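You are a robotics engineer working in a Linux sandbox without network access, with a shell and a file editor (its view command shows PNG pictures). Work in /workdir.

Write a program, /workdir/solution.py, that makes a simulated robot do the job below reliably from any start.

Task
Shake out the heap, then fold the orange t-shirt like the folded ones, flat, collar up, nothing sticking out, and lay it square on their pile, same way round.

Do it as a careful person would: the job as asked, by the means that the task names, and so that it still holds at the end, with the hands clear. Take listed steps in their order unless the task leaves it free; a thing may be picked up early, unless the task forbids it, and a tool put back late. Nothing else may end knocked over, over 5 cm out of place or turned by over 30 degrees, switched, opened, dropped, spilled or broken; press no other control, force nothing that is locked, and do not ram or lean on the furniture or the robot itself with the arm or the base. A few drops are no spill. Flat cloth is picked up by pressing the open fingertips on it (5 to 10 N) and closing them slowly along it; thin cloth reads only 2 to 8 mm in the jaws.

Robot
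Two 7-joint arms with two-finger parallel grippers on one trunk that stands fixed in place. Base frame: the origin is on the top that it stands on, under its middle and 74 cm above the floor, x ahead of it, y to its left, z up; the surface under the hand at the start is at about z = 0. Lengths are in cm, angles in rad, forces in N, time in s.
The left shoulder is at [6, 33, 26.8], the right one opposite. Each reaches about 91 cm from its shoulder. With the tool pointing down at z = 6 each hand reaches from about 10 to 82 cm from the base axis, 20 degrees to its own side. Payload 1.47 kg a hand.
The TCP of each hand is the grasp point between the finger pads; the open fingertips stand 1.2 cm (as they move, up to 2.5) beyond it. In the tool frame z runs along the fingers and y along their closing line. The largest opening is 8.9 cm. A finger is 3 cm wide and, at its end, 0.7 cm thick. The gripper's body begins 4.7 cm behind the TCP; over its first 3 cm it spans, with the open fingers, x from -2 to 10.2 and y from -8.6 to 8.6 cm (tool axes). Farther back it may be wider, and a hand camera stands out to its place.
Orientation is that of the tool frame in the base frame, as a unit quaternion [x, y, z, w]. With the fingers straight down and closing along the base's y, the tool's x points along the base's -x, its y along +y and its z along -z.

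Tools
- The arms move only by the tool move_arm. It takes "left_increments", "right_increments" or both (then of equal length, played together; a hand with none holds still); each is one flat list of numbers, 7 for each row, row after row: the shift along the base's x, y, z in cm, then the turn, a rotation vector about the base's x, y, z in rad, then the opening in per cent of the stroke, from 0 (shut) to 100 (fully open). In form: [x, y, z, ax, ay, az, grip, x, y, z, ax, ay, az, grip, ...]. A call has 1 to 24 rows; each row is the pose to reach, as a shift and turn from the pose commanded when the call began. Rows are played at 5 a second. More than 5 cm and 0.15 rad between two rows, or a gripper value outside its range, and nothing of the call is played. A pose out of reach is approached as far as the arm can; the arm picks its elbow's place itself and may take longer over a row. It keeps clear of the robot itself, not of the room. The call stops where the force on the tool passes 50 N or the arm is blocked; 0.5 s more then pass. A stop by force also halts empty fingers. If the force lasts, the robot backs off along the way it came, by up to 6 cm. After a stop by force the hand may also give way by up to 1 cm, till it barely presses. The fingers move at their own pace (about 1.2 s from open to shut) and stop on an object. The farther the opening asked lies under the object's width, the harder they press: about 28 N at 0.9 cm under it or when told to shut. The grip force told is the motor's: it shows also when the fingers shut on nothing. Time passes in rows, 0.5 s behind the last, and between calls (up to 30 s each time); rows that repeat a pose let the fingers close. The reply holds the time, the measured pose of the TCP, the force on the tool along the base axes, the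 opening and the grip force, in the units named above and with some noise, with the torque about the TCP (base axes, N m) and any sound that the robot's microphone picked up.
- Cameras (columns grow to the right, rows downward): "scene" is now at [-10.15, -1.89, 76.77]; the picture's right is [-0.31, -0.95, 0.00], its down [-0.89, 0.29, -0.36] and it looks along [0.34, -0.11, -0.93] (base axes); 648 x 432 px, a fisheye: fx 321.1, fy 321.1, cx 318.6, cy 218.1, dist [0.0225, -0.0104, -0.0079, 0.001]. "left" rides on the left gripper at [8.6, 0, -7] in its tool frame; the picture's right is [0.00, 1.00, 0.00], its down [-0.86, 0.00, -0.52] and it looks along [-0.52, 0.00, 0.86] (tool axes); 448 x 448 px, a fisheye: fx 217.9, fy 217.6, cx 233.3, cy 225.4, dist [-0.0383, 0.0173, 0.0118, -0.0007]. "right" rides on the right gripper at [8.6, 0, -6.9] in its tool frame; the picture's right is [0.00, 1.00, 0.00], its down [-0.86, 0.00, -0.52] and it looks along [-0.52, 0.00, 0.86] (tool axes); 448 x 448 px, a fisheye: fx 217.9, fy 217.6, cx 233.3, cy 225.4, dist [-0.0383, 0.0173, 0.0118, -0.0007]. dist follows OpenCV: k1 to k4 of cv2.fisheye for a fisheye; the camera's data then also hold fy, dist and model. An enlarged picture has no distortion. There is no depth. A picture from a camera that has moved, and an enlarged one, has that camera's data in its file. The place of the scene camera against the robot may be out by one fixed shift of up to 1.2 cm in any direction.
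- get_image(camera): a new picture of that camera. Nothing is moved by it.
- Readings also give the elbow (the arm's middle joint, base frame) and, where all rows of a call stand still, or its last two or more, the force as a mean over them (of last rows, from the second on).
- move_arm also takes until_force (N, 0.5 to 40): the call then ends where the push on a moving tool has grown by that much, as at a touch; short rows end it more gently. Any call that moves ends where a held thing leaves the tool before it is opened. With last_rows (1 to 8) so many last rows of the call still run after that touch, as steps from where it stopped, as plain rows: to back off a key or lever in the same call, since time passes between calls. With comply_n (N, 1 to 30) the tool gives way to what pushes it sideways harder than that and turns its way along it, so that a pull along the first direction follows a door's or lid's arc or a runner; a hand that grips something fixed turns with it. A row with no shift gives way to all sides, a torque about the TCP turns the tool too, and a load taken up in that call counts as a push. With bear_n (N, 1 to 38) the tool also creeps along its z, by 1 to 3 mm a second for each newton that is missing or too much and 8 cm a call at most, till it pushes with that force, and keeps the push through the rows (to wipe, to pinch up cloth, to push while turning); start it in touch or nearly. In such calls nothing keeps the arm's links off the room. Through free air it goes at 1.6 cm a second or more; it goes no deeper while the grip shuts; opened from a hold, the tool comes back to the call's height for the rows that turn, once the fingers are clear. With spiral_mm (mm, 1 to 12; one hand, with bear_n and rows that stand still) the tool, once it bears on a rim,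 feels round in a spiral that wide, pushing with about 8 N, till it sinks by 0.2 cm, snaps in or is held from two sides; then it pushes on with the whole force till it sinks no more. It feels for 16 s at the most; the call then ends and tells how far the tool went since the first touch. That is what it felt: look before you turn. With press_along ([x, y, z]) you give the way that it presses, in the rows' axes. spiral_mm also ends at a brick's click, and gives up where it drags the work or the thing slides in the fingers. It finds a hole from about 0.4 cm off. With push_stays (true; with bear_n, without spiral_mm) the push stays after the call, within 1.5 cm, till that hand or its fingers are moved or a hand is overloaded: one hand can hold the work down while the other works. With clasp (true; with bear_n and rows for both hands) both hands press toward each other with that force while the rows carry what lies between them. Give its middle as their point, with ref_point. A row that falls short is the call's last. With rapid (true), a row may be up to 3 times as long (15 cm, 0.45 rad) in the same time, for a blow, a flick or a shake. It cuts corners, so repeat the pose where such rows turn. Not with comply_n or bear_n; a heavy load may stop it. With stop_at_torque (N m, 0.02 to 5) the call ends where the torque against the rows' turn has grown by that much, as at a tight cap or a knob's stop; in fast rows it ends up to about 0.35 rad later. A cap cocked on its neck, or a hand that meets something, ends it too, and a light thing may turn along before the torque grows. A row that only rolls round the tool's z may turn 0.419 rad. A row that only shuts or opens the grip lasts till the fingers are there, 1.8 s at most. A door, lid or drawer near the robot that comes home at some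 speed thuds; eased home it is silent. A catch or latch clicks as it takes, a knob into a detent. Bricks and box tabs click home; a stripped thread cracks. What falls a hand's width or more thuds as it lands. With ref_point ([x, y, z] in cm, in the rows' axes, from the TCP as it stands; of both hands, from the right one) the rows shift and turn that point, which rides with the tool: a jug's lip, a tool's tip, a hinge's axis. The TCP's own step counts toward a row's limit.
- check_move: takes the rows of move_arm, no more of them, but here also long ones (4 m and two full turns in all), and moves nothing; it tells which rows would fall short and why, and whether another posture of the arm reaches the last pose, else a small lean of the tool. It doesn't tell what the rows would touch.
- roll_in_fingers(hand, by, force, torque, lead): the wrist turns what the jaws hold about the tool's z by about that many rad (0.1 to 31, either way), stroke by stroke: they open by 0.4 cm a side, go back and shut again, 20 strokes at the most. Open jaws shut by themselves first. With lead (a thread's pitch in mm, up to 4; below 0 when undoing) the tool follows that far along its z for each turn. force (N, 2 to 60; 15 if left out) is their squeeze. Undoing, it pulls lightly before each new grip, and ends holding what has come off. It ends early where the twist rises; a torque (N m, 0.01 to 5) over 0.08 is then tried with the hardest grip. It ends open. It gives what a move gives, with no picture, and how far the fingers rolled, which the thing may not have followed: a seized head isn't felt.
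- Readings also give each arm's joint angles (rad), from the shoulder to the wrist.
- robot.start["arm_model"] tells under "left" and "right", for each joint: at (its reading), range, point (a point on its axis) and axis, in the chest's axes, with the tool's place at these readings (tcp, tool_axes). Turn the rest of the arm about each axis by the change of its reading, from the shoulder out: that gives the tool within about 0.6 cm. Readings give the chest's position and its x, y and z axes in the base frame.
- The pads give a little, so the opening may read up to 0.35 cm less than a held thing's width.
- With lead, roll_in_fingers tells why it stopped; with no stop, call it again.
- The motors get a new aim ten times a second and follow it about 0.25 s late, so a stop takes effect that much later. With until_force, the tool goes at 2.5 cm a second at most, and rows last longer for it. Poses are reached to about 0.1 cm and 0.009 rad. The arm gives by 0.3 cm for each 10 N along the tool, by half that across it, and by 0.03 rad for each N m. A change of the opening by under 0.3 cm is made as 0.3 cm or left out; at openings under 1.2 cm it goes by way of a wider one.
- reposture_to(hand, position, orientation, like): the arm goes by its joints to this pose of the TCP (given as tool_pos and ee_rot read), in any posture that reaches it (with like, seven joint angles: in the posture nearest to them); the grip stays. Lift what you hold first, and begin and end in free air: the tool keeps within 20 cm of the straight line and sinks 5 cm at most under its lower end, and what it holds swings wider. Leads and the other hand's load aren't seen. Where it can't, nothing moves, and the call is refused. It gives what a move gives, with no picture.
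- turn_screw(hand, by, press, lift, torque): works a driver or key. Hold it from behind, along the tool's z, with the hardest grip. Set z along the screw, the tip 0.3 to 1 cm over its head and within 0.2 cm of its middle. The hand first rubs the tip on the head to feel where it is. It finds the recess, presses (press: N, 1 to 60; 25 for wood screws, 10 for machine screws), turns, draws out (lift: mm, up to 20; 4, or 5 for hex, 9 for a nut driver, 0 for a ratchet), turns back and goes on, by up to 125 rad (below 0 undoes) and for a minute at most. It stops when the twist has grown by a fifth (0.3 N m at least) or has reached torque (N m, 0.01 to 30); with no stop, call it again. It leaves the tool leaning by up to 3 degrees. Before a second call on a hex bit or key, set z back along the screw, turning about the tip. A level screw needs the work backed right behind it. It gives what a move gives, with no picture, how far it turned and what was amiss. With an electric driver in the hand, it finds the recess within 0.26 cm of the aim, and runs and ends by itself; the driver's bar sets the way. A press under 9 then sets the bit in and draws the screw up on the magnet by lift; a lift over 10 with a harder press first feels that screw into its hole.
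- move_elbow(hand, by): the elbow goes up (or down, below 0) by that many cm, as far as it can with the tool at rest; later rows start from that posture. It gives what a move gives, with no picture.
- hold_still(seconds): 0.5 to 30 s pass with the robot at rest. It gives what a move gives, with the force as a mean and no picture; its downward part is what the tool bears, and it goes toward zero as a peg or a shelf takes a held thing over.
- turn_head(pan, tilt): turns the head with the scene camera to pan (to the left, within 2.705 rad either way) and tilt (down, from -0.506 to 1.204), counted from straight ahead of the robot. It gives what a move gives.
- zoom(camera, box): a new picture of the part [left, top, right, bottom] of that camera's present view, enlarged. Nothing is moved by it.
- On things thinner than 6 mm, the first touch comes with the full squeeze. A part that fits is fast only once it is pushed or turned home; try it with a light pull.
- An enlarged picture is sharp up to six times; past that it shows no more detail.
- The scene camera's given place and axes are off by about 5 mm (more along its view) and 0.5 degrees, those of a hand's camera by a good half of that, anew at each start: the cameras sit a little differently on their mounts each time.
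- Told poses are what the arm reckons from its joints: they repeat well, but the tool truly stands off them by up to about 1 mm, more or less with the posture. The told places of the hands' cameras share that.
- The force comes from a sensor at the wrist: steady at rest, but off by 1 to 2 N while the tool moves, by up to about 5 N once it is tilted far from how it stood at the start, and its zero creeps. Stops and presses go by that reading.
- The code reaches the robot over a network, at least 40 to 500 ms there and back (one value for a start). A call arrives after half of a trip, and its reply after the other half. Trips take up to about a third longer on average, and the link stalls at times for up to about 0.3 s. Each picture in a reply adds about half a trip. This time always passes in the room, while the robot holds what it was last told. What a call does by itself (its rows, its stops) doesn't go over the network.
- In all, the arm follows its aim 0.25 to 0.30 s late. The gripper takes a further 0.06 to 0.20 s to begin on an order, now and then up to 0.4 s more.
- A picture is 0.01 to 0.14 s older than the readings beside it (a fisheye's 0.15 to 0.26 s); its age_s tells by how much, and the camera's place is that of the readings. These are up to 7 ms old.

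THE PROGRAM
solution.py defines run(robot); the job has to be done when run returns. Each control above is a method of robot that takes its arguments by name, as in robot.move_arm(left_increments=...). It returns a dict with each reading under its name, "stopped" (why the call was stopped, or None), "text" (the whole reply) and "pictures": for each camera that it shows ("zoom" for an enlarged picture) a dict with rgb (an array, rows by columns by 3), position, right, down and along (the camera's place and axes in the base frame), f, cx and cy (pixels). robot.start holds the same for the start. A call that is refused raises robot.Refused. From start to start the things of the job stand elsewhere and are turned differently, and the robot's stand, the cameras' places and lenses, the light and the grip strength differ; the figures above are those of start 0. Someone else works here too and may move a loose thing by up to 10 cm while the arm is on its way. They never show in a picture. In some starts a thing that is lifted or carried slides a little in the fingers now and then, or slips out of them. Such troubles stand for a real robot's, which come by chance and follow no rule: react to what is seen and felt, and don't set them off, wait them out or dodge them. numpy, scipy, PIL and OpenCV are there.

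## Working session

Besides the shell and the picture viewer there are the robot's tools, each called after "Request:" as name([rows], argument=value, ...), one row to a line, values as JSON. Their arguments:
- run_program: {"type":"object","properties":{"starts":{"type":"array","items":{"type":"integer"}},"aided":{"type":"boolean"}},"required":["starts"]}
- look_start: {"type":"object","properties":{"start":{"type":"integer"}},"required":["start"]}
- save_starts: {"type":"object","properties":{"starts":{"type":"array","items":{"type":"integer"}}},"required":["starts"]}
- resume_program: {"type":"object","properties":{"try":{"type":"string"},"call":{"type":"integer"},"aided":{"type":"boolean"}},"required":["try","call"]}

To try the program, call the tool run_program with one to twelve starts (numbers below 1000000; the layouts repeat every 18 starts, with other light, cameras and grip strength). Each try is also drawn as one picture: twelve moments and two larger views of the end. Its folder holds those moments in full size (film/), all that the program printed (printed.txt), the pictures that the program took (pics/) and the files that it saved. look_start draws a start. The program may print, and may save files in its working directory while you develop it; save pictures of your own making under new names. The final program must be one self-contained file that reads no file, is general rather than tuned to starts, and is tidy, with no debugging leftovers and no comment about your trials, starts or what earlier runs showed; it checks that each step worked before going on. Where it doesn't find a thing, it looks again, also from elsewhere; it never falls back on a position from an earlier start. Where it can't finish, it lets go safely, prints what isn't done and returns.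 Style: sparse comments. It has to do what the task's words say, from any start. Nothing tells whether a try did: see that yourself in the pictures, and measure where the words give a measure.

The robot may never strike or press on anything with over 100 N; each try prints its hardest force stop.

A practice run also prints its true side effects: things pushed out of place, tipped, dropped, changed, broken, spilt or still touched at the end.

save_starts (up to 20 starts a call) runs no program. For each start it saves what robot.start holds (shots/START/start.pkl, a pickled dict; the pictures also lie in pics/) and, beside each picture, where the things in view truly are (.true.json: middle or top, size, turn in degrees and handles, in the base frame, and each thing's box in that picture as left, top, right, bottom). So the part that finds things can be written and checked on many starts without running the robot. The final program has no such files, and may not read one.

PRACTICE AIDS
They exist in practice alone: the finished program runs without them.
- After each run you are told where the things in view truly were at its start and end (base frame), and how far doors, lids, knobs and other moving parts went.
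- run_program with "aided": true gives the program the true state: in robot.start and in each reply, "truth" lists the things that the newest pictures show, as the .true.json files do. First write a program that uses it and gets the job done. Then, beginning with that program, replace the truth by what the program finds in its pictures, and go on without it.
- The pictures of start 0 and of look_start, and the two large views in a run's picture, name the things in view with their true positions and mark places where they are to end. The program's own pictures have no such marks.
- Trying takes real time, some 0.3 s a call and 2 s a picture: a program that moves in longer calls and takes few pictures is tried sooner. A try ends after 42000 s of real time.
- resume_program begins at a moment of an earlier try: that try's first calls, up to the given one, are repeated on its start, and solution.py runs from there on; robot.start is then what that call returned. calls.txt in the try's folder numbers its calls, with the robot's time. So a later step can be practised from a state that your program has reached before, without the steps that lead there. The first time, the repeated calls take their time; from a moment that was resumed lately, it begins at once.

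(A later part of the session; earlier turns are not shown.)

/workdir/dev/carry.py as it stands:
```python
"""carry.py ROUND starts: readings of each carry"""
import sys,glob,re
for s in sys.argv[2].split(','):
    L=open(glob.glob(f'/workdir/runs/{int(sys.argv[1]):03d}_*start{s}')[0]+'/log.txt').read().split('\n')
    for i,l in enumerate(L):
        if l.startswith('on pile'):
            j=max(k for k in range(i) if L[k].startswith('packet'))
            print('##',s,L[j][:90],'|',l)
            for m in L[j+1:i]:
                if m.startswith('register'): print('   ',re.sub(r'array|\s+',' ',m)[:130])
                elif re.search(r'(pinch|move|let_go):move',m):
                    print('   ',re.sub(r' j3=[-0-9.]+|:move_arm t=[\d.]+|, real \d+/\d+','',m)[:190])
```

Request:
run_program(starts=[200,201,203,205,206,207,209,210,211,212,213,214], aided=true)

```text
start 200: the program ran to its end; ended at 141 s after 62 calls; force stops 0; side effects: none; picture: runs/014_start200/film.png
truly, at the start (base frame, cm): orange t-shirt middle [37.4, -2.9, 0.2], its own corners (two of the hem, then the upper outer ends) [[64.1, 14.2, 0.2], [62.5, -22.2, 0.2], [23.5, -29.7, 0.3], [25.9, 25.1, 0.3]], the middle of its top edge [15.0, -1.9, 0.2], 100% lying open; folded orange t-shirt middle [43.9, 39.9, 3.1], turned 76.0 degrees; folded orange t-shirt middle [43.1, 41.2, 1.0], turned 74.0 degrees
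truly, at the end (base frame, cm): orange t-shirt middle [43.8, 39.5, 5.5], its own corners (two of the hem, then the upper outer ends) [[31.5, 39.4, 5.2], [35.0, 47.4, 5.0], [47.0, 47.7, 5.4], [43.5, 41.9, 4.9]], the middle of its top edge [32.5, 42.0, 4.7], 27% lying open; folded orange t-shirt middle [43.9, 39.9, 3.1], turned 76.0 degrees; folded orange t-shirt middle [43.1, 41.2, 1.0], turned 74.0 degrees

start 201: the program ran to its end; ended at 230 s after 111 calls; force stops 0; side effects: none; picture: runs/014_start201/film.png
truly, at the start (base frame, cm): orange t-shirt middle [37.1, -2.2, 0.2], its own corners (two of the hem, then the upper outer ends) [[63.2, 15.8, 0.2], [62.9, -20.7, 0.3], [24.2, -29.5, 0.3], [24.7, 25.4, 0.3]], the middle of its top edge [14.7, -2.0, 0.2], 100% lying open; folded orange t-shirt middle [46.5, 38.9, 3.1], turned 80.0 degrees; folded orange t-shirt middle [45.7, 40.5, 1.0], turned 77.0 degrees
truly, at the end (base frame, cm): orange t-shirt middle [52.6, -2.7, 1.1], its own corners (two of the hem, then the upper outer ends) [[59.6, -21.8, 0.4], [46.1, 8.2, 1.1], [43.1, 4.2, 0.1], [34.3, -15.2, 0.3]], the middle of its top edge [58.0, -16.8, 0.8], 36% lying open; folded orange t-shirt middle [46.5, 38.9, 3.1], turned 80.0 degrees; folded orange t-shirt middle [45.7, 40.5, 1.0], turned 77.0 degrees

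start 203: the program ran to its end; ended at 127 s after 63 calls; force stops 0; side effects: none; picture: runs/014_start203/film.png
truly, at the start (base frame, cm): orange t-shirt middle [35.3, -2.4, 0.2], its own corners (two of the hem, then the upper outer ends) [[61.1, 16.0, 0.2], [61.4, -20.5, 0.3], [22.8, -29.9, 0.3], [22.4, 24.9, 0.3]], the middle of its top edge [12.9, -2.6, 0.2], 100% lying open; folded orange t-shirt middle [47.3, 39.7, 3.1], turned 93.0 degrees; folded orange t-shirt middle [46.2, 40.2, 1.0], turned 91.0 degrees
truly, at the end (base frame, cm): orange t-shirt middle [47.9, 40.0, 5.5], its own corners (two of the hem, then the upper outer ends) [[37.0, 34.7, 5.4], [37.0, 42.4, 5.0], [43.5, 44.4, 5.3], [45.8, 44.7, 6.0]], the middle of its top edge [36.4, 39.6, 4.3], 26% lying open; folded orange t-shirt middle [47.3, 39.7, 3.1], turned 93.0 degrees; folded orange t-shirt middle [46.2, 40.2, 1.0], turned 91.0 degrees

start 205: the program ran to its end; ended at 135 s after 62 calls; force stops 0; side effects: none; picture: runs/014_start205/film.png
truly, at the start (base frame, cm): orange t-shirt middle [36.7, -4.5, 0.2], its own corners (two of the hem, then the upper outer ends) [[60.9, 16.1, 0.2], [64.2, -20.3, 0.3], [26.6, -33.0, 0.3], [21.5, 21.7, 0.3]], the middle of its top edge [14.4, -6.6, 0.2], 100% lying open; folded orange t-shirt middle [45.3, 38.7, 3.1], turned 100.0 degrees; folded orange t-shirt middle [44.0, 38.6, 1.0], turned 97.0 degrees
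truly, at the end (base frame, cm): orange t-shirt middle [45.8, 39.1, 5.4], its own corners (two of the hem, then the upper outer ends) [[35.6, 34.0, 5.1], [35.1, 42.5, 5.5], [42.3, 38.2, 4.6], [44.8, 42.2, 5.4]], the middle of its top edge [33.8, 37.0, 4.3], 27% lying open; folded orange t-shirt middle [45.3, 38.7, 3.1], turned 100.0 degrees; folded orange t-shirt middle [44.0, 38.6, 1.0], turned 97.0 degrees

start 206: the program ran to its end; ended at 222 s after 111 calls; force stops 0; side effects: none; picture: runs/014_start206/film.png
truly, at the start (base frame, cm): orange t-shirt middle [32.5, -5.9, 0.2], its own corners (two of the hem, then the upper outer ends) [[59.8, 10.3, 0.2], [57.0, -26.1, 0.3], [17.8, -32.4, 0.3], [21.9, 22.4, 0.3]], the middle of its top edge [10.2, -4.3, 0.2], 100% lying open; folded orange t-shirt middle [42.0, 38.6, 3.1], turned 90.0 degrees; folded orange t-shirt middle [41.1, 39.5, 1.0], turned 87.0 degrees
truly, at the end (base frame, cm): orange t-shirt middle [37.2, -0.8, 0.5], its own corners (two of the hem, then the upper outer ends) [[13.3, -15.2, 0.2], [11.4, 13.0, 0.6], [52.3, 11.1, 0.8], [48.3, -22.2, 0.1]], the middle of its top edge [59.1, 0.4, 0.2], 84% lying open; folded orange t-shirt middle [42.0, 38.6, 3.1], turned 90.0 degrees; folded orange t-shirt middle [41.1, 39.5, 1.0], turned 87.0 degrees

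start 207: the program ran to its end; ended at 170 s after 73 calls; force stops 0; side effects: none; picture: runs/014_start207/film.png
truly, at the start (base frame, cm): orange t-shirt middle [36.0, -4.8, 0.2], its own corners (two of the hem, then the upper outer ends) [[63.0, 11.9, 0.2], [60.9, -24.5, 0.3], [21.7, -31.4, 0.3], [24.9, 23.4, 0.3]], the middle of its top edge [13.6, -3.5, 0.2], 100% lying open; folded orange t-shirt middle [46.0, 38.7, 3.1], turned 73.0 degrees; folded orange t-shirt middle [45.3, 39.8, 1.0], turned 71.0 degrees
truly, at the end (base frame, cm): orange t-shirt middle [46.9, 39.0, 5.5], its own corners (two of the hem, then the upper outer ends) [[35.4, 39.4, 4.9], [38.2, 46.1, 4.8], [44.6, 43.6, 5.1], [46.8, 44.2, 5.6]], the middle of its top edge [36.7, 42.5, 5.0], 26% lying open; folded orange t-shirt middle [45.9, 38.7, 3.1], turned 73.0 degrees; folded orange t-shirt middle [45.3, 39.8, 1.0], turned 71.0 degrees

start 209: the program ran to its end; ended at 136 s after 63 calls; force stops 0; side effects: none; picture: runs/014_start209/film.png
truly, at the start (base frame, cm): orange t-shirt middle [37.5, -4.9, 0.2], its own corners (two of the hem, then the upper outer ends) [[63.7, 13.1, 0.2], [63.3, -23.4, 0.3], [24.5, -32.2, 0.3], [25.1, 22.7, 0.3]], the middle of its top edge [15.1, -4.7, 0.2], 100% lying open; folded orange t-shirt middle [47.6, 37.0, 3.1], turned 89.0 degrees; folded orange t-shirt middle [46.7, 37.9, 1.0], turned 87.0 degrees
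truly, at the end (base frame, cm): orange t-shirt middle [48.4, 37.3, 5.4], its own corners (two of the hem, then the upper outer ends) [[37.9, 32.1, 5.6], [38.7, 41.9, 5.5], [44.6, 36.4, 4.6], [47.7, 41.5, 6.1]], the middle of its top edge [35.9, 37.5, 4.2], 28% lying open; folded orange t-shirt middle [47.6, 37.0, 3.1], turned 89.0 degrees; folded orange t-shirt middle [46.7, 37.9, 1.0], turned 87.0 degrees

start 210: the program ran to its end; ended at 147 s after 63 calls; force stops 0; side effects: none; picture: runs/014_start210/film.png
truly, at the start (base frame, cm): orange t-shirt middle [36.5, -2.5, 0.2], its own corners (two of the hem, then the upper outer ends) [[61.8, 16.6, 0.2], [63.1, -19.9, 0.3], [24.8, -30.4, 0.3], [22.9, 24.4, 0.3]], the middle of its top edge [14.1, -3.3, 0.2], 100% lying open; folded orange t-shirt middle [46.7, 37.0, 3.1], turned 89.0 degrees; folded orange t-shirt middle [45.7, 37.9, 1.0], turned 87.0 degrees
truly, at the end (base frame, cm): orange t-shirt middle [47.5, 36.7, 5.4], its own corners (two of the hem, then the upper outer ends) [[37.6, 33.4, 5.4], [37.6, 43.0, 5.2], [47.1, 42.1, 5.4], [47.2, 37.7, 5.8]], the middle of its top edge [35.6, 38.0, 4.3], 28% lying open; folded orange t-shirt middle [46.7, 37.0, 3.1], turned 89.0 degrees; folded orange t-shirt middle [45.7, 37.9, 1.0], turned 87.0 degrees

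start 211: the program ran to its end; ended at 131 s after 63 calls; force stops 0; side effects: none; picture: runs/014_start211/film.png
truly, at the start (base frame, cm): orange t-shirt middle [35.8, -4.7, 0.2], its own corners (two of the hem, then the upper outer ends) [[62.8, 12.0, 0.2], [60.6, -24.5, 0.3], [21.4, -31.3, 0.3], [24.8, 23.5, 0.3]], the middle of its top edge [13.4, -3.3, 0.2], 100% lying open; folded orange t-shirt middle [46.6, 39.8, 3.1], turned 83.0 degrees; folded orange t-shirt middle [45.8, 41.3, 1.0], turned 80.0 degrees
truly, at the end (base frame, cm): orange t-shirt middle [47.4, 40.4, 5.4], its own corners (two of the hem, then the upper outer ends) [[37.3, 37.8, 5.8], [37.9, 45.7, 5.5], [43.7, 38.5, 4.7], [49.0, 43.7, 6.0]], the middle of its top edge [36.5, 42.6, 4.3], 27% lying open; folded orange t-shirt middle [46.6, 39.8, 3.1], turned 83.0 degrees; folded orange t-shirt middle [45.8, 41.3, 1.0], turned 80.0 degrees

start 212: the program ran to its end; ended at 132 s after 64 calls; force stops 0; side effects: none; picture: runs/014_start212/film.png
truly, at the start (base frame, cm): orange t-shirt middle [34.5, -5.1, 0.2], its own corners (two of the hem, then the upper outer ends) [[57.9, 16.3, 0.2], [62.6, -19.9, 0.3], [25.4, -34.0, 0.3], [18.4, 20.5, 0.3]], the middle of its top edge [12.3, -8.0, 0.2], 100% lying open; folded orange t-shirt middle [44.8, 39.6, 3.1], turned 76.0 degrees; folded orange t-shirt middle [44.0, 40.9, 1.0], turned 73.0 degrees
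truly, at the end (base frame, cm): orange t-shirt middle [45.5, 40.1, 5.4], its own corners (two of the hem, then the upper outer ends) [[34.1, 38.5, 5.0], [37.1, 45.7, 5.2], [43.4, 45.0, 5.1], [45.8, 45.1, 5.7]], the middle of its top edge [34.4, 43.9, 4.3], 27% lying open; folded orange t-shirt middle [44.8, 39.6, 3.1], turned 76.0 degrees; folded orange t-shirt middle [44.0, 40.9, 1.0], turned 73.0 degrees

start 213: the program ran to its end; ended at 166 s after 64 calls; force stops 0; side effects: none; picture: runs/014_start213/film.png
truly, at the start (base frame, cm): orange t-shirt middle [35.4, -2.7, 0.2], its own corners (two of the hem, then the upper outer ends) [[61.3, 15.6, 0.2], [61.5, -20.8, 0.3], [22.8, -30.2, 0.3], [22.6, 24.7, 0.3]], the middle of its top edge [13.0, -2.8, 0.2], 100% lying open; folded orange t-shirt middle [47.0, 37.6, 3.1], turned 98.0 degrees; folded orange t-shirt middle [45.6, 37.6, 1.0], turned 95.0 degrees
truly, at the end (base frame, cm): orange t-shirt middle [47.7, 37.9, 5.5], its own corners (two of the hem, then the upper outer ends) [[39.2, 34.3, 5.8], [36.9, 42.5, 5.5], [46.4, 42.8, 4.7], [44.4, 38.1, 4.9]], the middle of its top edge [36.2, 36.7, 4.3], 28% lying open; folded orange t-shirt middle [46.9, 37.6, 3.1], turned 98.0 degrees; folded orange t-shirt middle [45.6, 37.6, 1.0], turned 95.0 degrees

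start 214: the program ran to its end; ended at 213 s after 102 calls; force stops 0; side effects: none; picture: runs/014_start214/film.png
truly, at the start (base frame, cm): orange t-shirt middle [30.7, -0.2, 0.2], its own corners (two of the hem, then the upper outer ends) [[59.2, 13.8, 0.2], [53.5, -22.2, 0.3], [13.9, -25.3, 0.3], [22.4, 28.9, 0.3]], the middle of its top edge [8.6, 3.3, 0.2], 100% lying open; folded orange t-shirt middle [42.9, 41.7, 3.1], turned 91.0 degrees; folded orange t-shirt middle [41.9, 42.4, 1.0], turned 89.0 degrees
truly, at the end (base frame, cm): orange t-shirt middle [32.1, 2.7, 0.7], its own corners (two of the hem, then the upper outer ends) [[10.7, -15.0, 0.9], [36.6, -21.4, 0.2], [60.7, 9.7, 0.1], [17.3, 18.0, 3.3]], the middle of its top edge [39.2, 12.2, 0.3], 75% lying open; folded orange t-shirt middle [42.9, 41.7, 3.1], turned 91.0 degrees; folded orange t-shirt middle [41.9, 42.4, 1.0], turned 89.0 degrees
```

```bash
cd /workdir; python dev/fin2.py 14 200,201,203,205,206,207,209,210,211,212,213,214 380; for s in 200 201 203 205 206 207 209 210 211 212 213 214; do echo "== $s"; grep -E '^(match|packet|on pile|RETRY|DONE|TIME|span|Trace)' runs/014_start$s/log.txt | cut -c1-150; done
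```

```text
200 centre [ 0.4 -0. ] corners [[11.6, 9.3], [-8.5, 11.5], [-10.4, -10.6], [9.9, -11.3]] neck [  0.7 -11.6] top 8.0 0.27
203 centre [-0.3  0.6] corners [[8.0, -10.7], [10.3, 11.0], [-10.1, 11.9], [-9.4, -10.0]] neck [ -0.5 -10.9] top 8.3 0.26
205 centre [-0.3  0.6] corners [[9.1, -10.8], [10.5, 10.5], [-9.8, 12.2], [-10.0, -10.4]] neck [ -0.3 -11.6] top 7.5 0.27
207 centre [-0.6  0.8] corners [[10.4, 10.3], [-9.7, 12.4], [-11.3, -8.9], [8.8, -10.2]] neck [ -0.9 -10. ] top 7.9 0.26
209 centre [-0.3  0.8] corners [[10.3, 11.7], [-10.0, 11.8], [-10.2, -11.2], [8.8, -11.2]] neck [ -0.3 -11.7] top 7.4 0.28
210 centre [0.3 0.8] corners [[11.2, 10.9], [-9.3, 12.1], [-9.8, -11.4], [9.1, -11.9]] neck [ -0.8 -11.1] top 8.2 0.28
211 centre [-0.7  0.7] corners [[9.9, 11.0], [-10.3, 11.7], [-11.6, -10.8], [7.6, -11.3]] neck [ -1.5 -10.4] top 7.9 0.27
212 centre [-0.7  0.6] corners [[10.8, 10.6], [-9.6, 12.4], [-9.8, -10.4], [7.1, -11.7]] neck [ -1.7 -11.1] top 7.7 0.27
213 centre [-0.2  0.7] corners [[10.8, -11.1], [10.2, 10.9], [-10.0, 11.9], [-10.4, -10.1]] neck [ -0.6 -10.8] top 9.7 0.28
== 200
match () [64.5 -4.3] 3.1 hem 0 off 0.0 over 0.0 sleeve 25.2 bare 0.002 ease 0.0
match (1,) [65.3 -1. ] 3.11 hem 0 off 0.0 over 0.0 sleeve 25.2 bare 0.016 ease 1
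match (1, -1) [66.3 -3.2] 3.1 hem 0 off 0.0 over 0.0 sleeve 25.1 bare 0.006 ease 1
packet [53.1 -3.1] 3.08 [21.6 24.3] bulge 1.1 dent 0.6 spot [0.4 3.4] D 15.6
packet [42.4 -7.5] -0.39 [21.5 24.6] bulge 0.4 dent 0.6 spot [0.1 5.5] D 17.8
on pile [ 0.4 -0.4] -0.06 beyond [0.5 0.5]
packet [44.1 39.6] -0.33 [20.6 22.8] bulge 0.9 dent 0.5 spot [0.7 4.5] D 15.9
DONE 5 3905
== 201
match () [63.6 -1.9] 3.14 hem 0 off 0.0 over 0.0 sleeve 25.2 bare 0.021 ease 0.0
match (1,) [65.   1.1] 3.15 hem 1.5 off 0.0 over 0.0 sleeve 24.9 bare 0.012 ease 1
match (1, -1) [65.5 -1. ] 3.14 hem 0 off 0.0 over 0.0 sleeve 25.1 bare 0.023 ease 1
RETRY a move was cut short
match (1, -1) [63.7  2.2] 3.41 hem 0 off 0.57 over 0.0 sleeve 25.1 bare 0.544 ease 1
match (1,) [65.5  2.7] 3.41 hem 0 off 0.57 over 0.0 sleeve 14.0 bare 0.647 ease 1
match () [22.5  5.7] 4.93 hem 0 off 0.68 over 0.0 sleeve 18.0 bare 0.661 ease 0.0
span 38.1 None
match () [ 62.8 -28.8] 1.8 hem 0 off 0.35 over 0.0 sleeve 14.0 bare 0.483 ease 0.0
RETRY a move was cut short
match () [90.6 -4.9] 2.68 hem 3 off 0.18 over 0.0 sleeve 25.2 bare 0.568 ease 0.0
match () [ 59.4 -46.5] 1.87 hem 3 off 0.52 over 0.0 sleeve 20.1 bare 0.687 ease 0.0
span 31.9 None
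TIME
== 203
match () [62.  -2.4] 3.14 hem 0 off 0.0 over 0.0 sleeve 25.2 bare 0.009 ease 0.0
match (1,) [62.4  1.4] 3.17 hem 0 off 0.0 over 0.0 sleeve 25.1 bare 0.031 ease 1
match (1, -1) [63.4 -1. ] 3.14 hem 0 off 0.0 over 0.0 sleeve 25.1 bare 0.036 ease 1
packet [49.9 -0.7] -3.13 [20.5 24.2] bulge 1.3 dent 0.4 spot [-0.3  3.3] D 15.4
packet [42.6 -6.5] -0.05 [20.2 24.1] bulge 0.5 dent 0.5 spot [-0.   5.5] D 17.5
on pile [0.2 0.1] -0.01 beyond [0.7 0.2]
packet [48.3 39.6] -0.0 [19.6 22.6] bulge 1.0 dent 0.4 spot [-0.4  4.3] D 15.6
DONE 5 3929
== 205
match () [64.3 -1.5] 3.25 hem 0 off 0.0 over 0.0 sleeve 25.2 bare 0.006 ease 0.0
match (1,) [63.9  5.4] 3.26 hem 0 off 0.0 over 0.0 sleeve 25.1 bare 0.021 ease 1
match (1, -1) [65.3  3.2] 3.25 hem 0 off 0.0 over 0.0 sleeve 25.1 bare 0.02 ease 1
packet [52.6  1.8] -3.01 [21.2 24.6] bulge 1.3 dent 0.5 spot [0.1 3.4] D 15.7
packet [43.2 -4.6] -0.06 [20.7 24.5] bulge 0.5 dent 0.6 spot [0.1 5.1] D 17.3
on pile [-0.   0.1] -0.02 beyond [0.2 0.1]
packet [45.9 39.2] 0.11 [20.9 22.9] bulge 1.0 dent 0.3 spot [-0.   3.7] D 15.1
DONE 5 3609
== 206
match () [59.4 -7.4] 3.06 hem 0 off 0.0 over 0.0 sleeve 25.2 bare 0.013 ease 0.0
match (1,) [60.9 -2.6] 3.06 hem 0 off 0.0 over 0.0 sleeve 25.2 bare 0.02 ease 1
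match (1, -1) [61.9 -5.1] 3.04 hem 0 off 0.0 over 0.0 sleeve 25.1 bare 0.01 ease 1
RETRY the fingers missed the cloth
match (1, -1) [61.2 -4.4] 3.05 hem 0 off 0.01 over 0.0 sleeve 25.1 bare 0.042 ease 1
packet [48.4 -3.3] -3.21 [20.9 24.3] bulge 0.9 dent 0.4 spot [-0.1  1.8] D 14.0
packet [42.7 -6.9] -0.19 [20.6 25.7] bulge 1.0 dent 0.7 spot [-0.3  4. ] D 16.9
on pile [1.9 1.2] 1.74 beyond [3.2 1.8]
packet [43.8 37.3] 1.68 [23.3 21.7] bulge 8.4 dent 1.6 spot [2.2 1.8] D 12.6
match () [ 45.4 -27.1] 1.32 hem 0 off 0.38 over 0.0 sleeve 14.0 bare 0.671 ease 0.0
match () [ 63.6 -14.9] 3.15 hem 0 off 0.58 over 80.68 sleeve 14.0 bare 0.736 ease 0.0
span 28.6 hem
TIME
== 207
match () [62.9 -6. ] 3.09 hem 0 off 0.0 over 0.0 sleeve 25.2 bare 0.009 ease 0.0
match (1,) [63.7 -0.8] 3.1 hem 0 off 0.0 over 0.0 sleeve 25.2 bare 0.025 ease 1
match (1, -1) [64.7 -3.1] 3.08 hem 0 off 0.0 over 0.0 sleeve 25.1 bare 0.033 ease 1
RETRY the fingers missed the cloth
match (1, -1) [63.8 -2. ] 3.11 hem 1.5 off 0.0 over 0.0 sleeve 25.1 bare 0.035 ease 1
packet [49.3 -1.5] -3.13 [20.7 23.7] bulge 1.4 dent 0.4 spot [-0.5  3.7] D 15.6
packet [43.2 -8.6] -0.43 [20.4 24.5] bulge 0.5 dent 0.5 spot [-0.6  5.9] D 18.1
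on pile [-0.3  0.6] -0.03 beyond [0.5 0.8]
packet [47.4 39.3] -0.36 [20.  22.4] bulge 0.8 dent 0.5 spot [-0.1  4.4] D 15.6
DONE 6 3968
== 209
match () [63.3 -5.9] 3.13 hem 0 off 0.0 over 0.0 sleeve 25.2 bare 0.003 ease 0.0
match (1,) [63.6  0. ] 3.13 hem 0 off 0.0 over 0.0 sleeve 25.1 bare 0.018 ease 1
match (1, -1) [64.9 -2. ] 3.12 hem 0 off 0.0 over 0.0 sleeve 25.1 bare 0.012 ease 1
packet [52.5 -2.2] 3.12 [21.4 24. ] bulge 0.7 dent 0.8 spot [0.5 2.9] D 14.9
packet [44.4 -7.3] -0.18 [21.  24.8] bulge 0.9 dent 0.9 spot [-0.1  4.5] D 16.9
on pile [-0.2  0.3] 0.01 beyond [0.2 0.6]
packet [48.  37.2] -0.05 [20.9 23.3] bulge 0.9 dent 0.3 spot [-0.   3.2] D 14.8
DONE 5 3766
== 210
match () [62.7 -1.6] 3.18 hem 0 off 0.0 over 0.0 sleeve 25.0 bare 0.011 ease 0.0
match (1,) [63.3  2.7] 3.19 hem 0 off 0.0 over 0.0 sleeve 25.1 bare 0.031 ease 1
match (1, -1) [64.5  0.4] 3.18 hem 0 off 0.0 over 0.0 sleeve 25.1 bare 0.023 ease 1
packet [51.7  0.8] 3.12 [21.8 24.5] bulge 1.0 dent 0.6 spot [0.1 2.7] D 14.9
packet [43.8 -6.8] -0.17 [21.3 25.9] bulge 0.9 dent 0.9 spot [-0.   4.4] D 17.3
on pile [0.6 0.3] -0.02 beyond [1.2 0.5]
packet [47.  36.7] -0.07 [21.7 23.3] bulge 1.3 dent 0.7 spot [-0.4  2.4] D 14.0
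DONE 5 3906
== 211
match () [62.  -6.4] 3.09 hem 0 off 0.0 over 0.0 sleeve 25.2 bare 0.005 ease 0.0
match (1,) [62.5 -1.2] 3.1 hem 0 off 0.0 over 0.0 sleeve 25.1 bare 0.019 ease 1
match (1, -1) [63.6 -3.3] 3.09 hem 0 off 0.0 over 0.0 sleeve 25.1 bare 0.025 ease 1
packet [51.5 -2.5] -3.18 [21.  24.7] bulge 0.7 dent 0.7 spot [-0.1  3.4] D 15.8
packet [44.6 -8. ] -0.18 [20.6 25.5] bulge 1.0 dent 0.6 spot [-0.1  4.5] D 17.3
on pile [-0.5  0.2] -0.01 beyond [0.9 0.3]
packet [47.  40.6] -0.17 [21.2 22.6] bulge 0.8 dent 0.7 spot [-0.3  2.8] D 14.2
DONE 5 3992
== 212
match () [60.4 -2.1] 3.27 hem 0 off 0.0 over 0.0 sleeve 25.2 bare 0.002 ease 0.0
match (1,) [59.4  5.5] 3.26 hem 0 off 0.0 over 0.0 sleeve 25.2 bare 0.008 ease 1
match (1, -1) [60.6  3.7] 3.25 hem 0 off 0.0 over 0.0 sleeve 25.1 bare 0.019 ease 1
packet [48.4  2.1] -2.97 [21.5 24.8] bulge 1.4 dent 0.7 spot [-0.6  2.9] D 15.3
packet [42.7 -9.1] -0.28 [20.8 24.9] bulge 1.2 dent 0.8 spot [-0.4  5.2] D 17.7
on pile [-0.5  0.3] -0.04 beyond [0.5 0.4]
packet [45.5 40.3] -0.33 [20.8 22.7] bulge 1.0 dent 0.6 spot [-0.1  3.4] D 14.8
DONE 5 3782
== 213
match () [61.6 -3. ] 3.15 hem 0 off 0.0 over 0.0 sleeve 25.2 bare 0.005 ease 0.0
match (1,) [62.2  1.1] 3.16 hem 0 off 0.0 over 0.0 sleeve 25.1 bare 0.026 ease 1
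match (1, -1) [63.  -1.1] 3.15 hem 0 off 0.0 over 0.0 sleeve 25.1 bare 0.02 ease 1
packet [52.3 -0.3] -3.16 [21.9 24. ] bulge 1.1 dent 0.8 spot [1.1 1.7] D 13.6
packet [43. -6.] 0.04 [21.4 25.8] bulge 1.8 dent 0.9 spot [0.8 4.4] D 17.3
on pile [0.2 0.3] -0.02 beyond [0.7 0.4]
packet [47.3 37.5] 0.07 [21.8 23. ] bulge 0.6 dent 0.8 spot [0.4 2.3] D 13.8
DONE 5 3895
== 214
match () [56.7 -4.4] 2.99 hem 0 off 0.04 over 0.0 sleeve 25.2 bare 0.02 ease 0.0
match (-1,) [57.1 -7.7] 2.98 hem 0 off 0.01 over 0.0 sleeve 25.2 bare 0.024 ease 1
match (-1, 1) [58.3 -5.5] 2.99 hem 0 off 0.0 over 0.0 sleeve 25.1 bare 0.028 ease 1
packet [45.3 -4. ] 2.98 [20.9 24.1] bulge 1.3 dent 0.5 spot [0.6 3.4] D 15.4
packet [43.6 -6.7] -0.22 [20.6 24.1] bulge 0.5 dent 0.6 spot [0.  4.9] D 16.9
on pile [-1.4 -1.9] 1.63 beyond [3.4 2.4]
packet [41.4 43.3] -4.67 [24.6 21.9] bulge 1.7 dent 1.4 spot [-0.4  2.5] D 13.5
match () [50.   3.3] 4.63 hem 0 off 0.42 over 0.0 sleeve 14.0 bare 0.752 ease 0.0
match () [ 19.2 -40. ] 0.7 hem 0 off 0.5 over 0.0 sleeve 25.2 bare 0.624 ease 0.0
span 29.1 hem
TIME
```

View /workdir/pics/m.png

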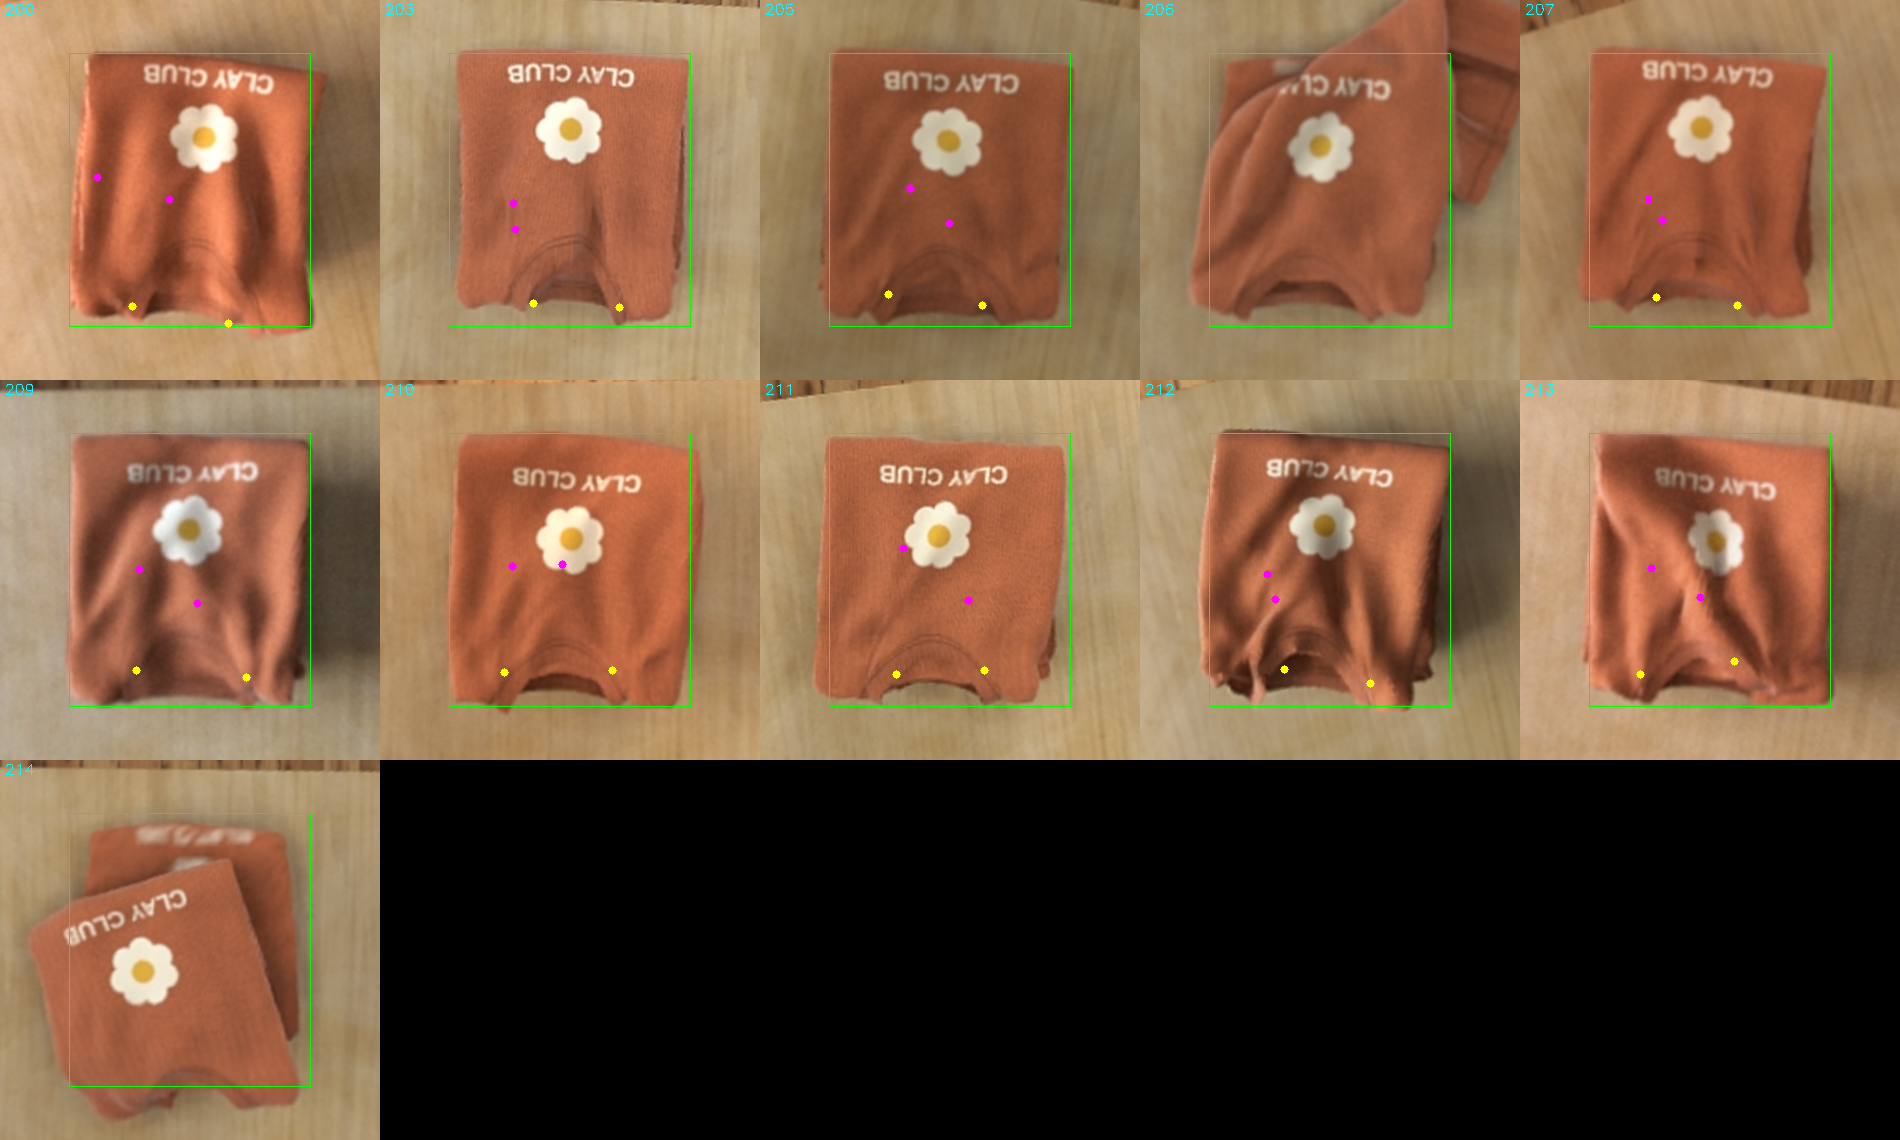

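```bash
cd /workdir && python dev/carry.py 14 214,206,213,200 | cut -c1-200; sed -i 's/(pinch|move|let_go):move/(pinch|move|let_go|carry):move/' dev/carry.py; for s in 201 206 207; do echo == $s; grep -B5 RETRY runs/014_start$s/log.txt | cut -c1-330; done; grep -A1 ' carry:' runs/014_start214/log.txt | cut -c1-250
```

```text
## 214 packet [43.6 -6.7] -0.22 [20.6 24.1] bulge 0.5 dent 0.6 spot [0.  4.9] D 16.9 | on pile [-1.4 -1.9] 1.63 beyond [3.4 2.4]
    #48 pinch (+2.4) | l [35.6, 3.2, 14.5] F[0, 0, 0] o7.32 g0 | r [32.1, -13.1, 14.4] F[0, 0, 0] o7.32 g0  
    register [-0.4 0. ] 0.91 {'left': ( ([-0.4, 0. ]), 0.92), 'right': ( ([-0.4, 0. ]), 0.9)}
    #51 pinch (+2.5) | l [35.4, 3.0, 2.4] F[1, 0, 6] o7.44 g3 | r [31.9, -13.0, 2.6] F[0, 0, 5] o7.4 g2  
    #52 pinch (+4.2) | l [35.5, 2.9, 3.2] F[1, -1, 8] o0.92 g24 | r [31.9, -13.0, 3.4] F[2, 0, 8] o1.0 g24  
    #53 move (+3.3) | l [50.5, -0.0, 27.5] F[0, -1, -1] o0.84 g22 | r [47.0, -16.4, 27.5] F[0, 0, 0] o0.92 g22  
    #54 move (+4.2) | l [52.8, 49.5, 25.2] F[0, -1, -1] o0.8 g23 | r [52.6, 33.2, 25.1] F[0, 0, 0] o0.92 g22  
    #55 move (+3.1) | l [35.4, 49.8, 7.8] F[1, 0, 2] o0.76 g22 | r [35.1, 33.5, 8.2] F[2, 0, 2] o0.84 g20  
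## 206 packet [42.7 -6.9] -0.19 [20.6 25.7] bulge 1.0 dent 0.7 spot [-0.3  4. ] D 16.9 | on pile [1.9 1.2] 1.74 beyond [3.2 1.8]
    #58 pinch (+2.9) | l [33.5, 2.9, 14.5] F[0, 0, 0] o6.77 g0 | r [30.4, -13.4, 14.4] F[0, 0, 1] o6.84 g0  
    register [-1.2 -0.4] 0.87 {'left': ( ([-1.4, -0.4]), 0.92), 'right': ( ([-1. , -1.2]), 0.93)}
    #61 pinch (+2.3) | l [32.4, 2.4, 2.6] F[1, 1, 7] o6.89 g2 | r [29.4, -14.5, 2.7] F[-1, 0, 3] o6.84 g0  
    #62 pinch (+3.6) | l [32.3, 2.3, 3.4] F[2, -1, 6] o0.43 g28 | r [29.4, -14.5, 3.2] F[-1, 1, 7] o0.48 g28  
    #63 move (+2.6) | l [47.8, 0.5, 30.4] F[-1, 0, -1] o0.41 g28 | r [44.8, -16.4, 30.4] F[-1, 1, 0] o0.43 g27  
    #64 move (+3.9) | l [53.3, 46.8, 27.9] F[0, -1, 0] o0.41 g28 | r [52.4, 29.8, 27.9] F[-1, 2, 0] o0.43 g28  
    #65 move (+3.3) | l [34.0, 48.0, 8.5] F[0, 0, 0] o0.41 g28 | r [33.0, 31.0, 8.8] F[-1, 0, 0] o0.41 g28  
## 213 packet [43. -6.] 0.04 [21.4 25.8] bulge 1.8 dent 0.9 spot [0.8 4.4] D 17.3 | on pile [0.2 0.3] -0.02 beyond [0.7 0.4]
    #50 pinch (+3.2) | l [31.6, 1.9, 14.4] F[0, 0, 0] o6.8 g0 | r [32.4, -15.3, 14.3] F[0, 0, 0] o6.84 g0  
    register [0.2 0.4] 0.93 {'left': ( ([0. , 0.4]), 0.93), 'right': ( ([0.2, 0.2]), 0.93)}
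    #53 pinch (+4.3) | l [31.9, 2.2, 2.6] F[1, 1, 5] o6.88 g1 | r [32.6, -15.2, 2.8] F[-1, 1, 3] o6.84 g1  
    #54 pinch (+3.9) | l [31.9, 2.2, 3.4] F[2, 0, 6] o0.6 g18 | r [32.8, -15.2, 3.3] F[1, 0, 9] o0.64 g22  
    #55 move (+4.3) | l [47.3, 2.6, 29.8] F[0, 1, -1] o0.48 g27 | r [48.2, -14.9, 29.7] F[0, 0, 0] o0.56 g19  
    #56 move (+4.4) | l [56.4, 46.9, 27.4] F[1, 1, -1] o0.48 g28 | r [58.1, 29.5, 27.4] F[0, 0, 0] o0.52 g18  
    #57 move (+3.7) | l [36.9, 45.2, 8.0] F[1, 0, 1] o0.4 g28 | r [38.6, 27.7, 8.2] F[0, 0, 0] o0.48 g18  
## 200 packet [42.4 -7.5] -0.39 [21.5 24.6] bulge 0.4 dent 0.6 spot [0.1 5.5] D 17.8 | on pile [ 0.4 -0.4] -0.06 beyond [0.5 0.5]
    #48 pinch (+2.4) | l [36.0, 4.2, 14.5] F[0, 0, 0] o6.84 g0 | r [29.4, -11.9, 14.4] F[0, 0, 0] o6.84 g0  
    register [-0.6 0.2] 0.93 {'left': ( ([-0.8, 0.2]), 0.95), 'right': ( ([-0.4, 0.4]), 0.96)}
    #51 pinch (+2.9) | l [35.4, 4.4, 2.5] F[1, 0, 7] o6.95 g2 | r [29.2, -11.5, 2.8] F[1, 1, 4] o6.88 g1  
    #52 pinch (+4.4) | l [35.4, 4.3, 3.3] F[0, 0, 8] o0.87 g24 | r [29.2, -11.6, 3.4] F[2, 0, 7] o1.06 g24  
    #53 move (+2.6) | l [49.7, -1.6, 29.4] F[0, -1, 0] o0.8 g22 | r [43.2, -17.7, 29.4] F[0, 1, -1] o0.95 g21  
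    #54 move (+4.2) | l [56.0, 45.2, 27.0] F[0, -2, 1] o0.76 g21 | r [51.5, 28.7, 26.8] F[0, 0, -1] o0.95 g21  
    #55 move (+3.2) | l [38.3, 50.0, 8.5] F[0, -1, 0] o0.72 g20 | r [33.8, 33.6, 8.9] F[1, 0, 0] o0.91 g21  
== 201
#33 hand_picture:get_image t=67.2 (+0.0, real 2/1417)  
register [-0.6 -0.8] 0.94 {'left': (array([-0.6, -0.8]), 0.97), 'right': (array([-0.6, -0.6]), 0.96)}
#34 pinch:move_arm t=70.5 (+3.3, real 20/1437) | l [16.9, 6.4, 2.6] F[1, 1, 2] o5.8 g1 j3=1.6 | r [16.8, -9.4, 2.6] F[0, 0, 2] o5.84 g0 j3=0.9  
#35 pinch:move_arm t=76.8 (+6.3, real 334/1771) | l [17.0, 6.3, 2.8] F[2, 1, 7] o0.16 g1 j3=1.5 | r [16.8, -9.3, 2.9] F[1, 0, 6] o0.44 g28 j3=0.9  
#36 move:move_arm t=78.8 (+2.0, real 98/1869) | l [21.0, 6.4, 10.8] F[0, 0, 0] o0.0 g23 j3=1.3 | r [21.0, -9.4, 10.8] F[0, 0, 0] o0.44 g28 j3=0.7 stopped in row 3 (left hand): the held thing left the tool; the commanded pose is now the measured one STOP
RETRY a move was cut short
--
#74 hand_picture:get_image t=153.0 (+0.0, real 2/4085)  
register [-0.8 -0.4] 0.84 {'left': (array([-1. , -0.2]), 0.92), 'right': (array([-0.4, -0.6]), 0.96)}
#75 pinch:move_arm t=155.6 (+2.6, real 13/4098) | l [54.6, 13.4, 2.9] F[-1, 0, 5] o5.04 g1 j3=0.3 | r [38.9, -8.9, 2.7] F[0, 0, 1] o4.8 g0 j3=0.8  
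#76 pinch:move_arm t=161.9 (+6.3, real 203/4301) | l [54.6, 13.2, 3.0] F[0, -2, 7] o0.44 g18 j3=0.3 | r [39.2, -8.8, 2.8] F[3, 1, 7] o0.64 g3 j3=0.8  
#77 move:move_arm t=163.6 (+1.7, real 51/4352) | l [50.7, 12.8, 20.2] F[0, 0, -1] o0.4 g17 j3=0.4 | r [37.9, -10.2, 20.0] F[0, 0, 0] o0.0 g16 j3=0.8 stopped in row 4 (right hand): the held thing left the tool; the commanded pose is now the measured one STOP
RETRY a move was cut short
== 206
#31 hand_picture:get_image t=52.7 (+0.0, real 2/1062)  
#32 hand_picture:get_image t=52.7 (+0.0, real 2/1064)  
register [-0.8 -0.6] 0.94 {'left': (array([-1.2, -0.6]), 0.97), 'right': (array([-0.8, -0.6]), 0.97)}
#33 pinch:move_arm t=56.6 (+3.9, real 24/1088) | l [13.6, 7.0, 2.6] F[1, 0, 2] o5.81 g0 j3=1.2 | r [12.3, -8.8, 2.6] F[0, 0, 2] o5.81 g1 j3=0.9  
#34 pinch:move_arm t=59.9 (+3.3, real 139/1227) | l [13.7, 6.8, 2.8] F[2, -1, 6] o0.0 g20 j3=1.2 | r [12.4, -8.6, 2.9] F[0, 1, 6] o0.36 g28 j3=0.9  
RETRY the fingers missed the cloth
== 207
#33 hand_picture:get_image t=69.8 (+0.0, real 3/1093)  
#34 hand_picture:get_image t=69.8 (+0.0, real 3/1096)  
register [-0.6  0.2] 0.93 {'left': (array([-1. ,  0.2]), 0.97), 'right': (array([-0.4,  0.2]), 0.97)}
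#35 pinch:move_arm t=75.0 (+5.2, real 25/1121) | l [16.1, 7.9, 2.6] F[1, 0, 2] o5.87 g1 j3=1.2 | r [15.8, -8.1, 2.6] F[0, 0, 3] o5.83 g0 j3=1.2  
#36 pinch:move_arm t=78.5 (+3.5, real 157/1278) | l [16.2, 7.7, 2.8] F[1, -1, 8] o0.0 g22 j3=1.2 | r [15.9, -8.0, 2.9] F[0, 0, 8] o0.4 g28 j3=1.2  
RETRY the fingers missed the cloth
#56 carry:move_arm t=120.5 (+2.8, real 149/3631) | l [28.4, 49.9, 11.3] F[0, 0, 0] o4.88 g0 j3=-0.7 | r [28.1, 33.6, 11.6] F[0, 0, 0] o4.88 g0 j3=2.6  
#57 park:move_arm t=123.0 (+2.5, real 45/3676) | l [29.0, 45.9, 30.4] F[0, 0, 0] o4.56 g0 j3=-0.6 | r [28.9, -46.0, 30.5] F[0, 0, 1] o4.56 g0 j3=2.4  
```

```bash
cd /workdir && python dev/pin3.py 14 200,203,205,206,207,209,210,211,212,213,214 330
```

```text
(no output)
```

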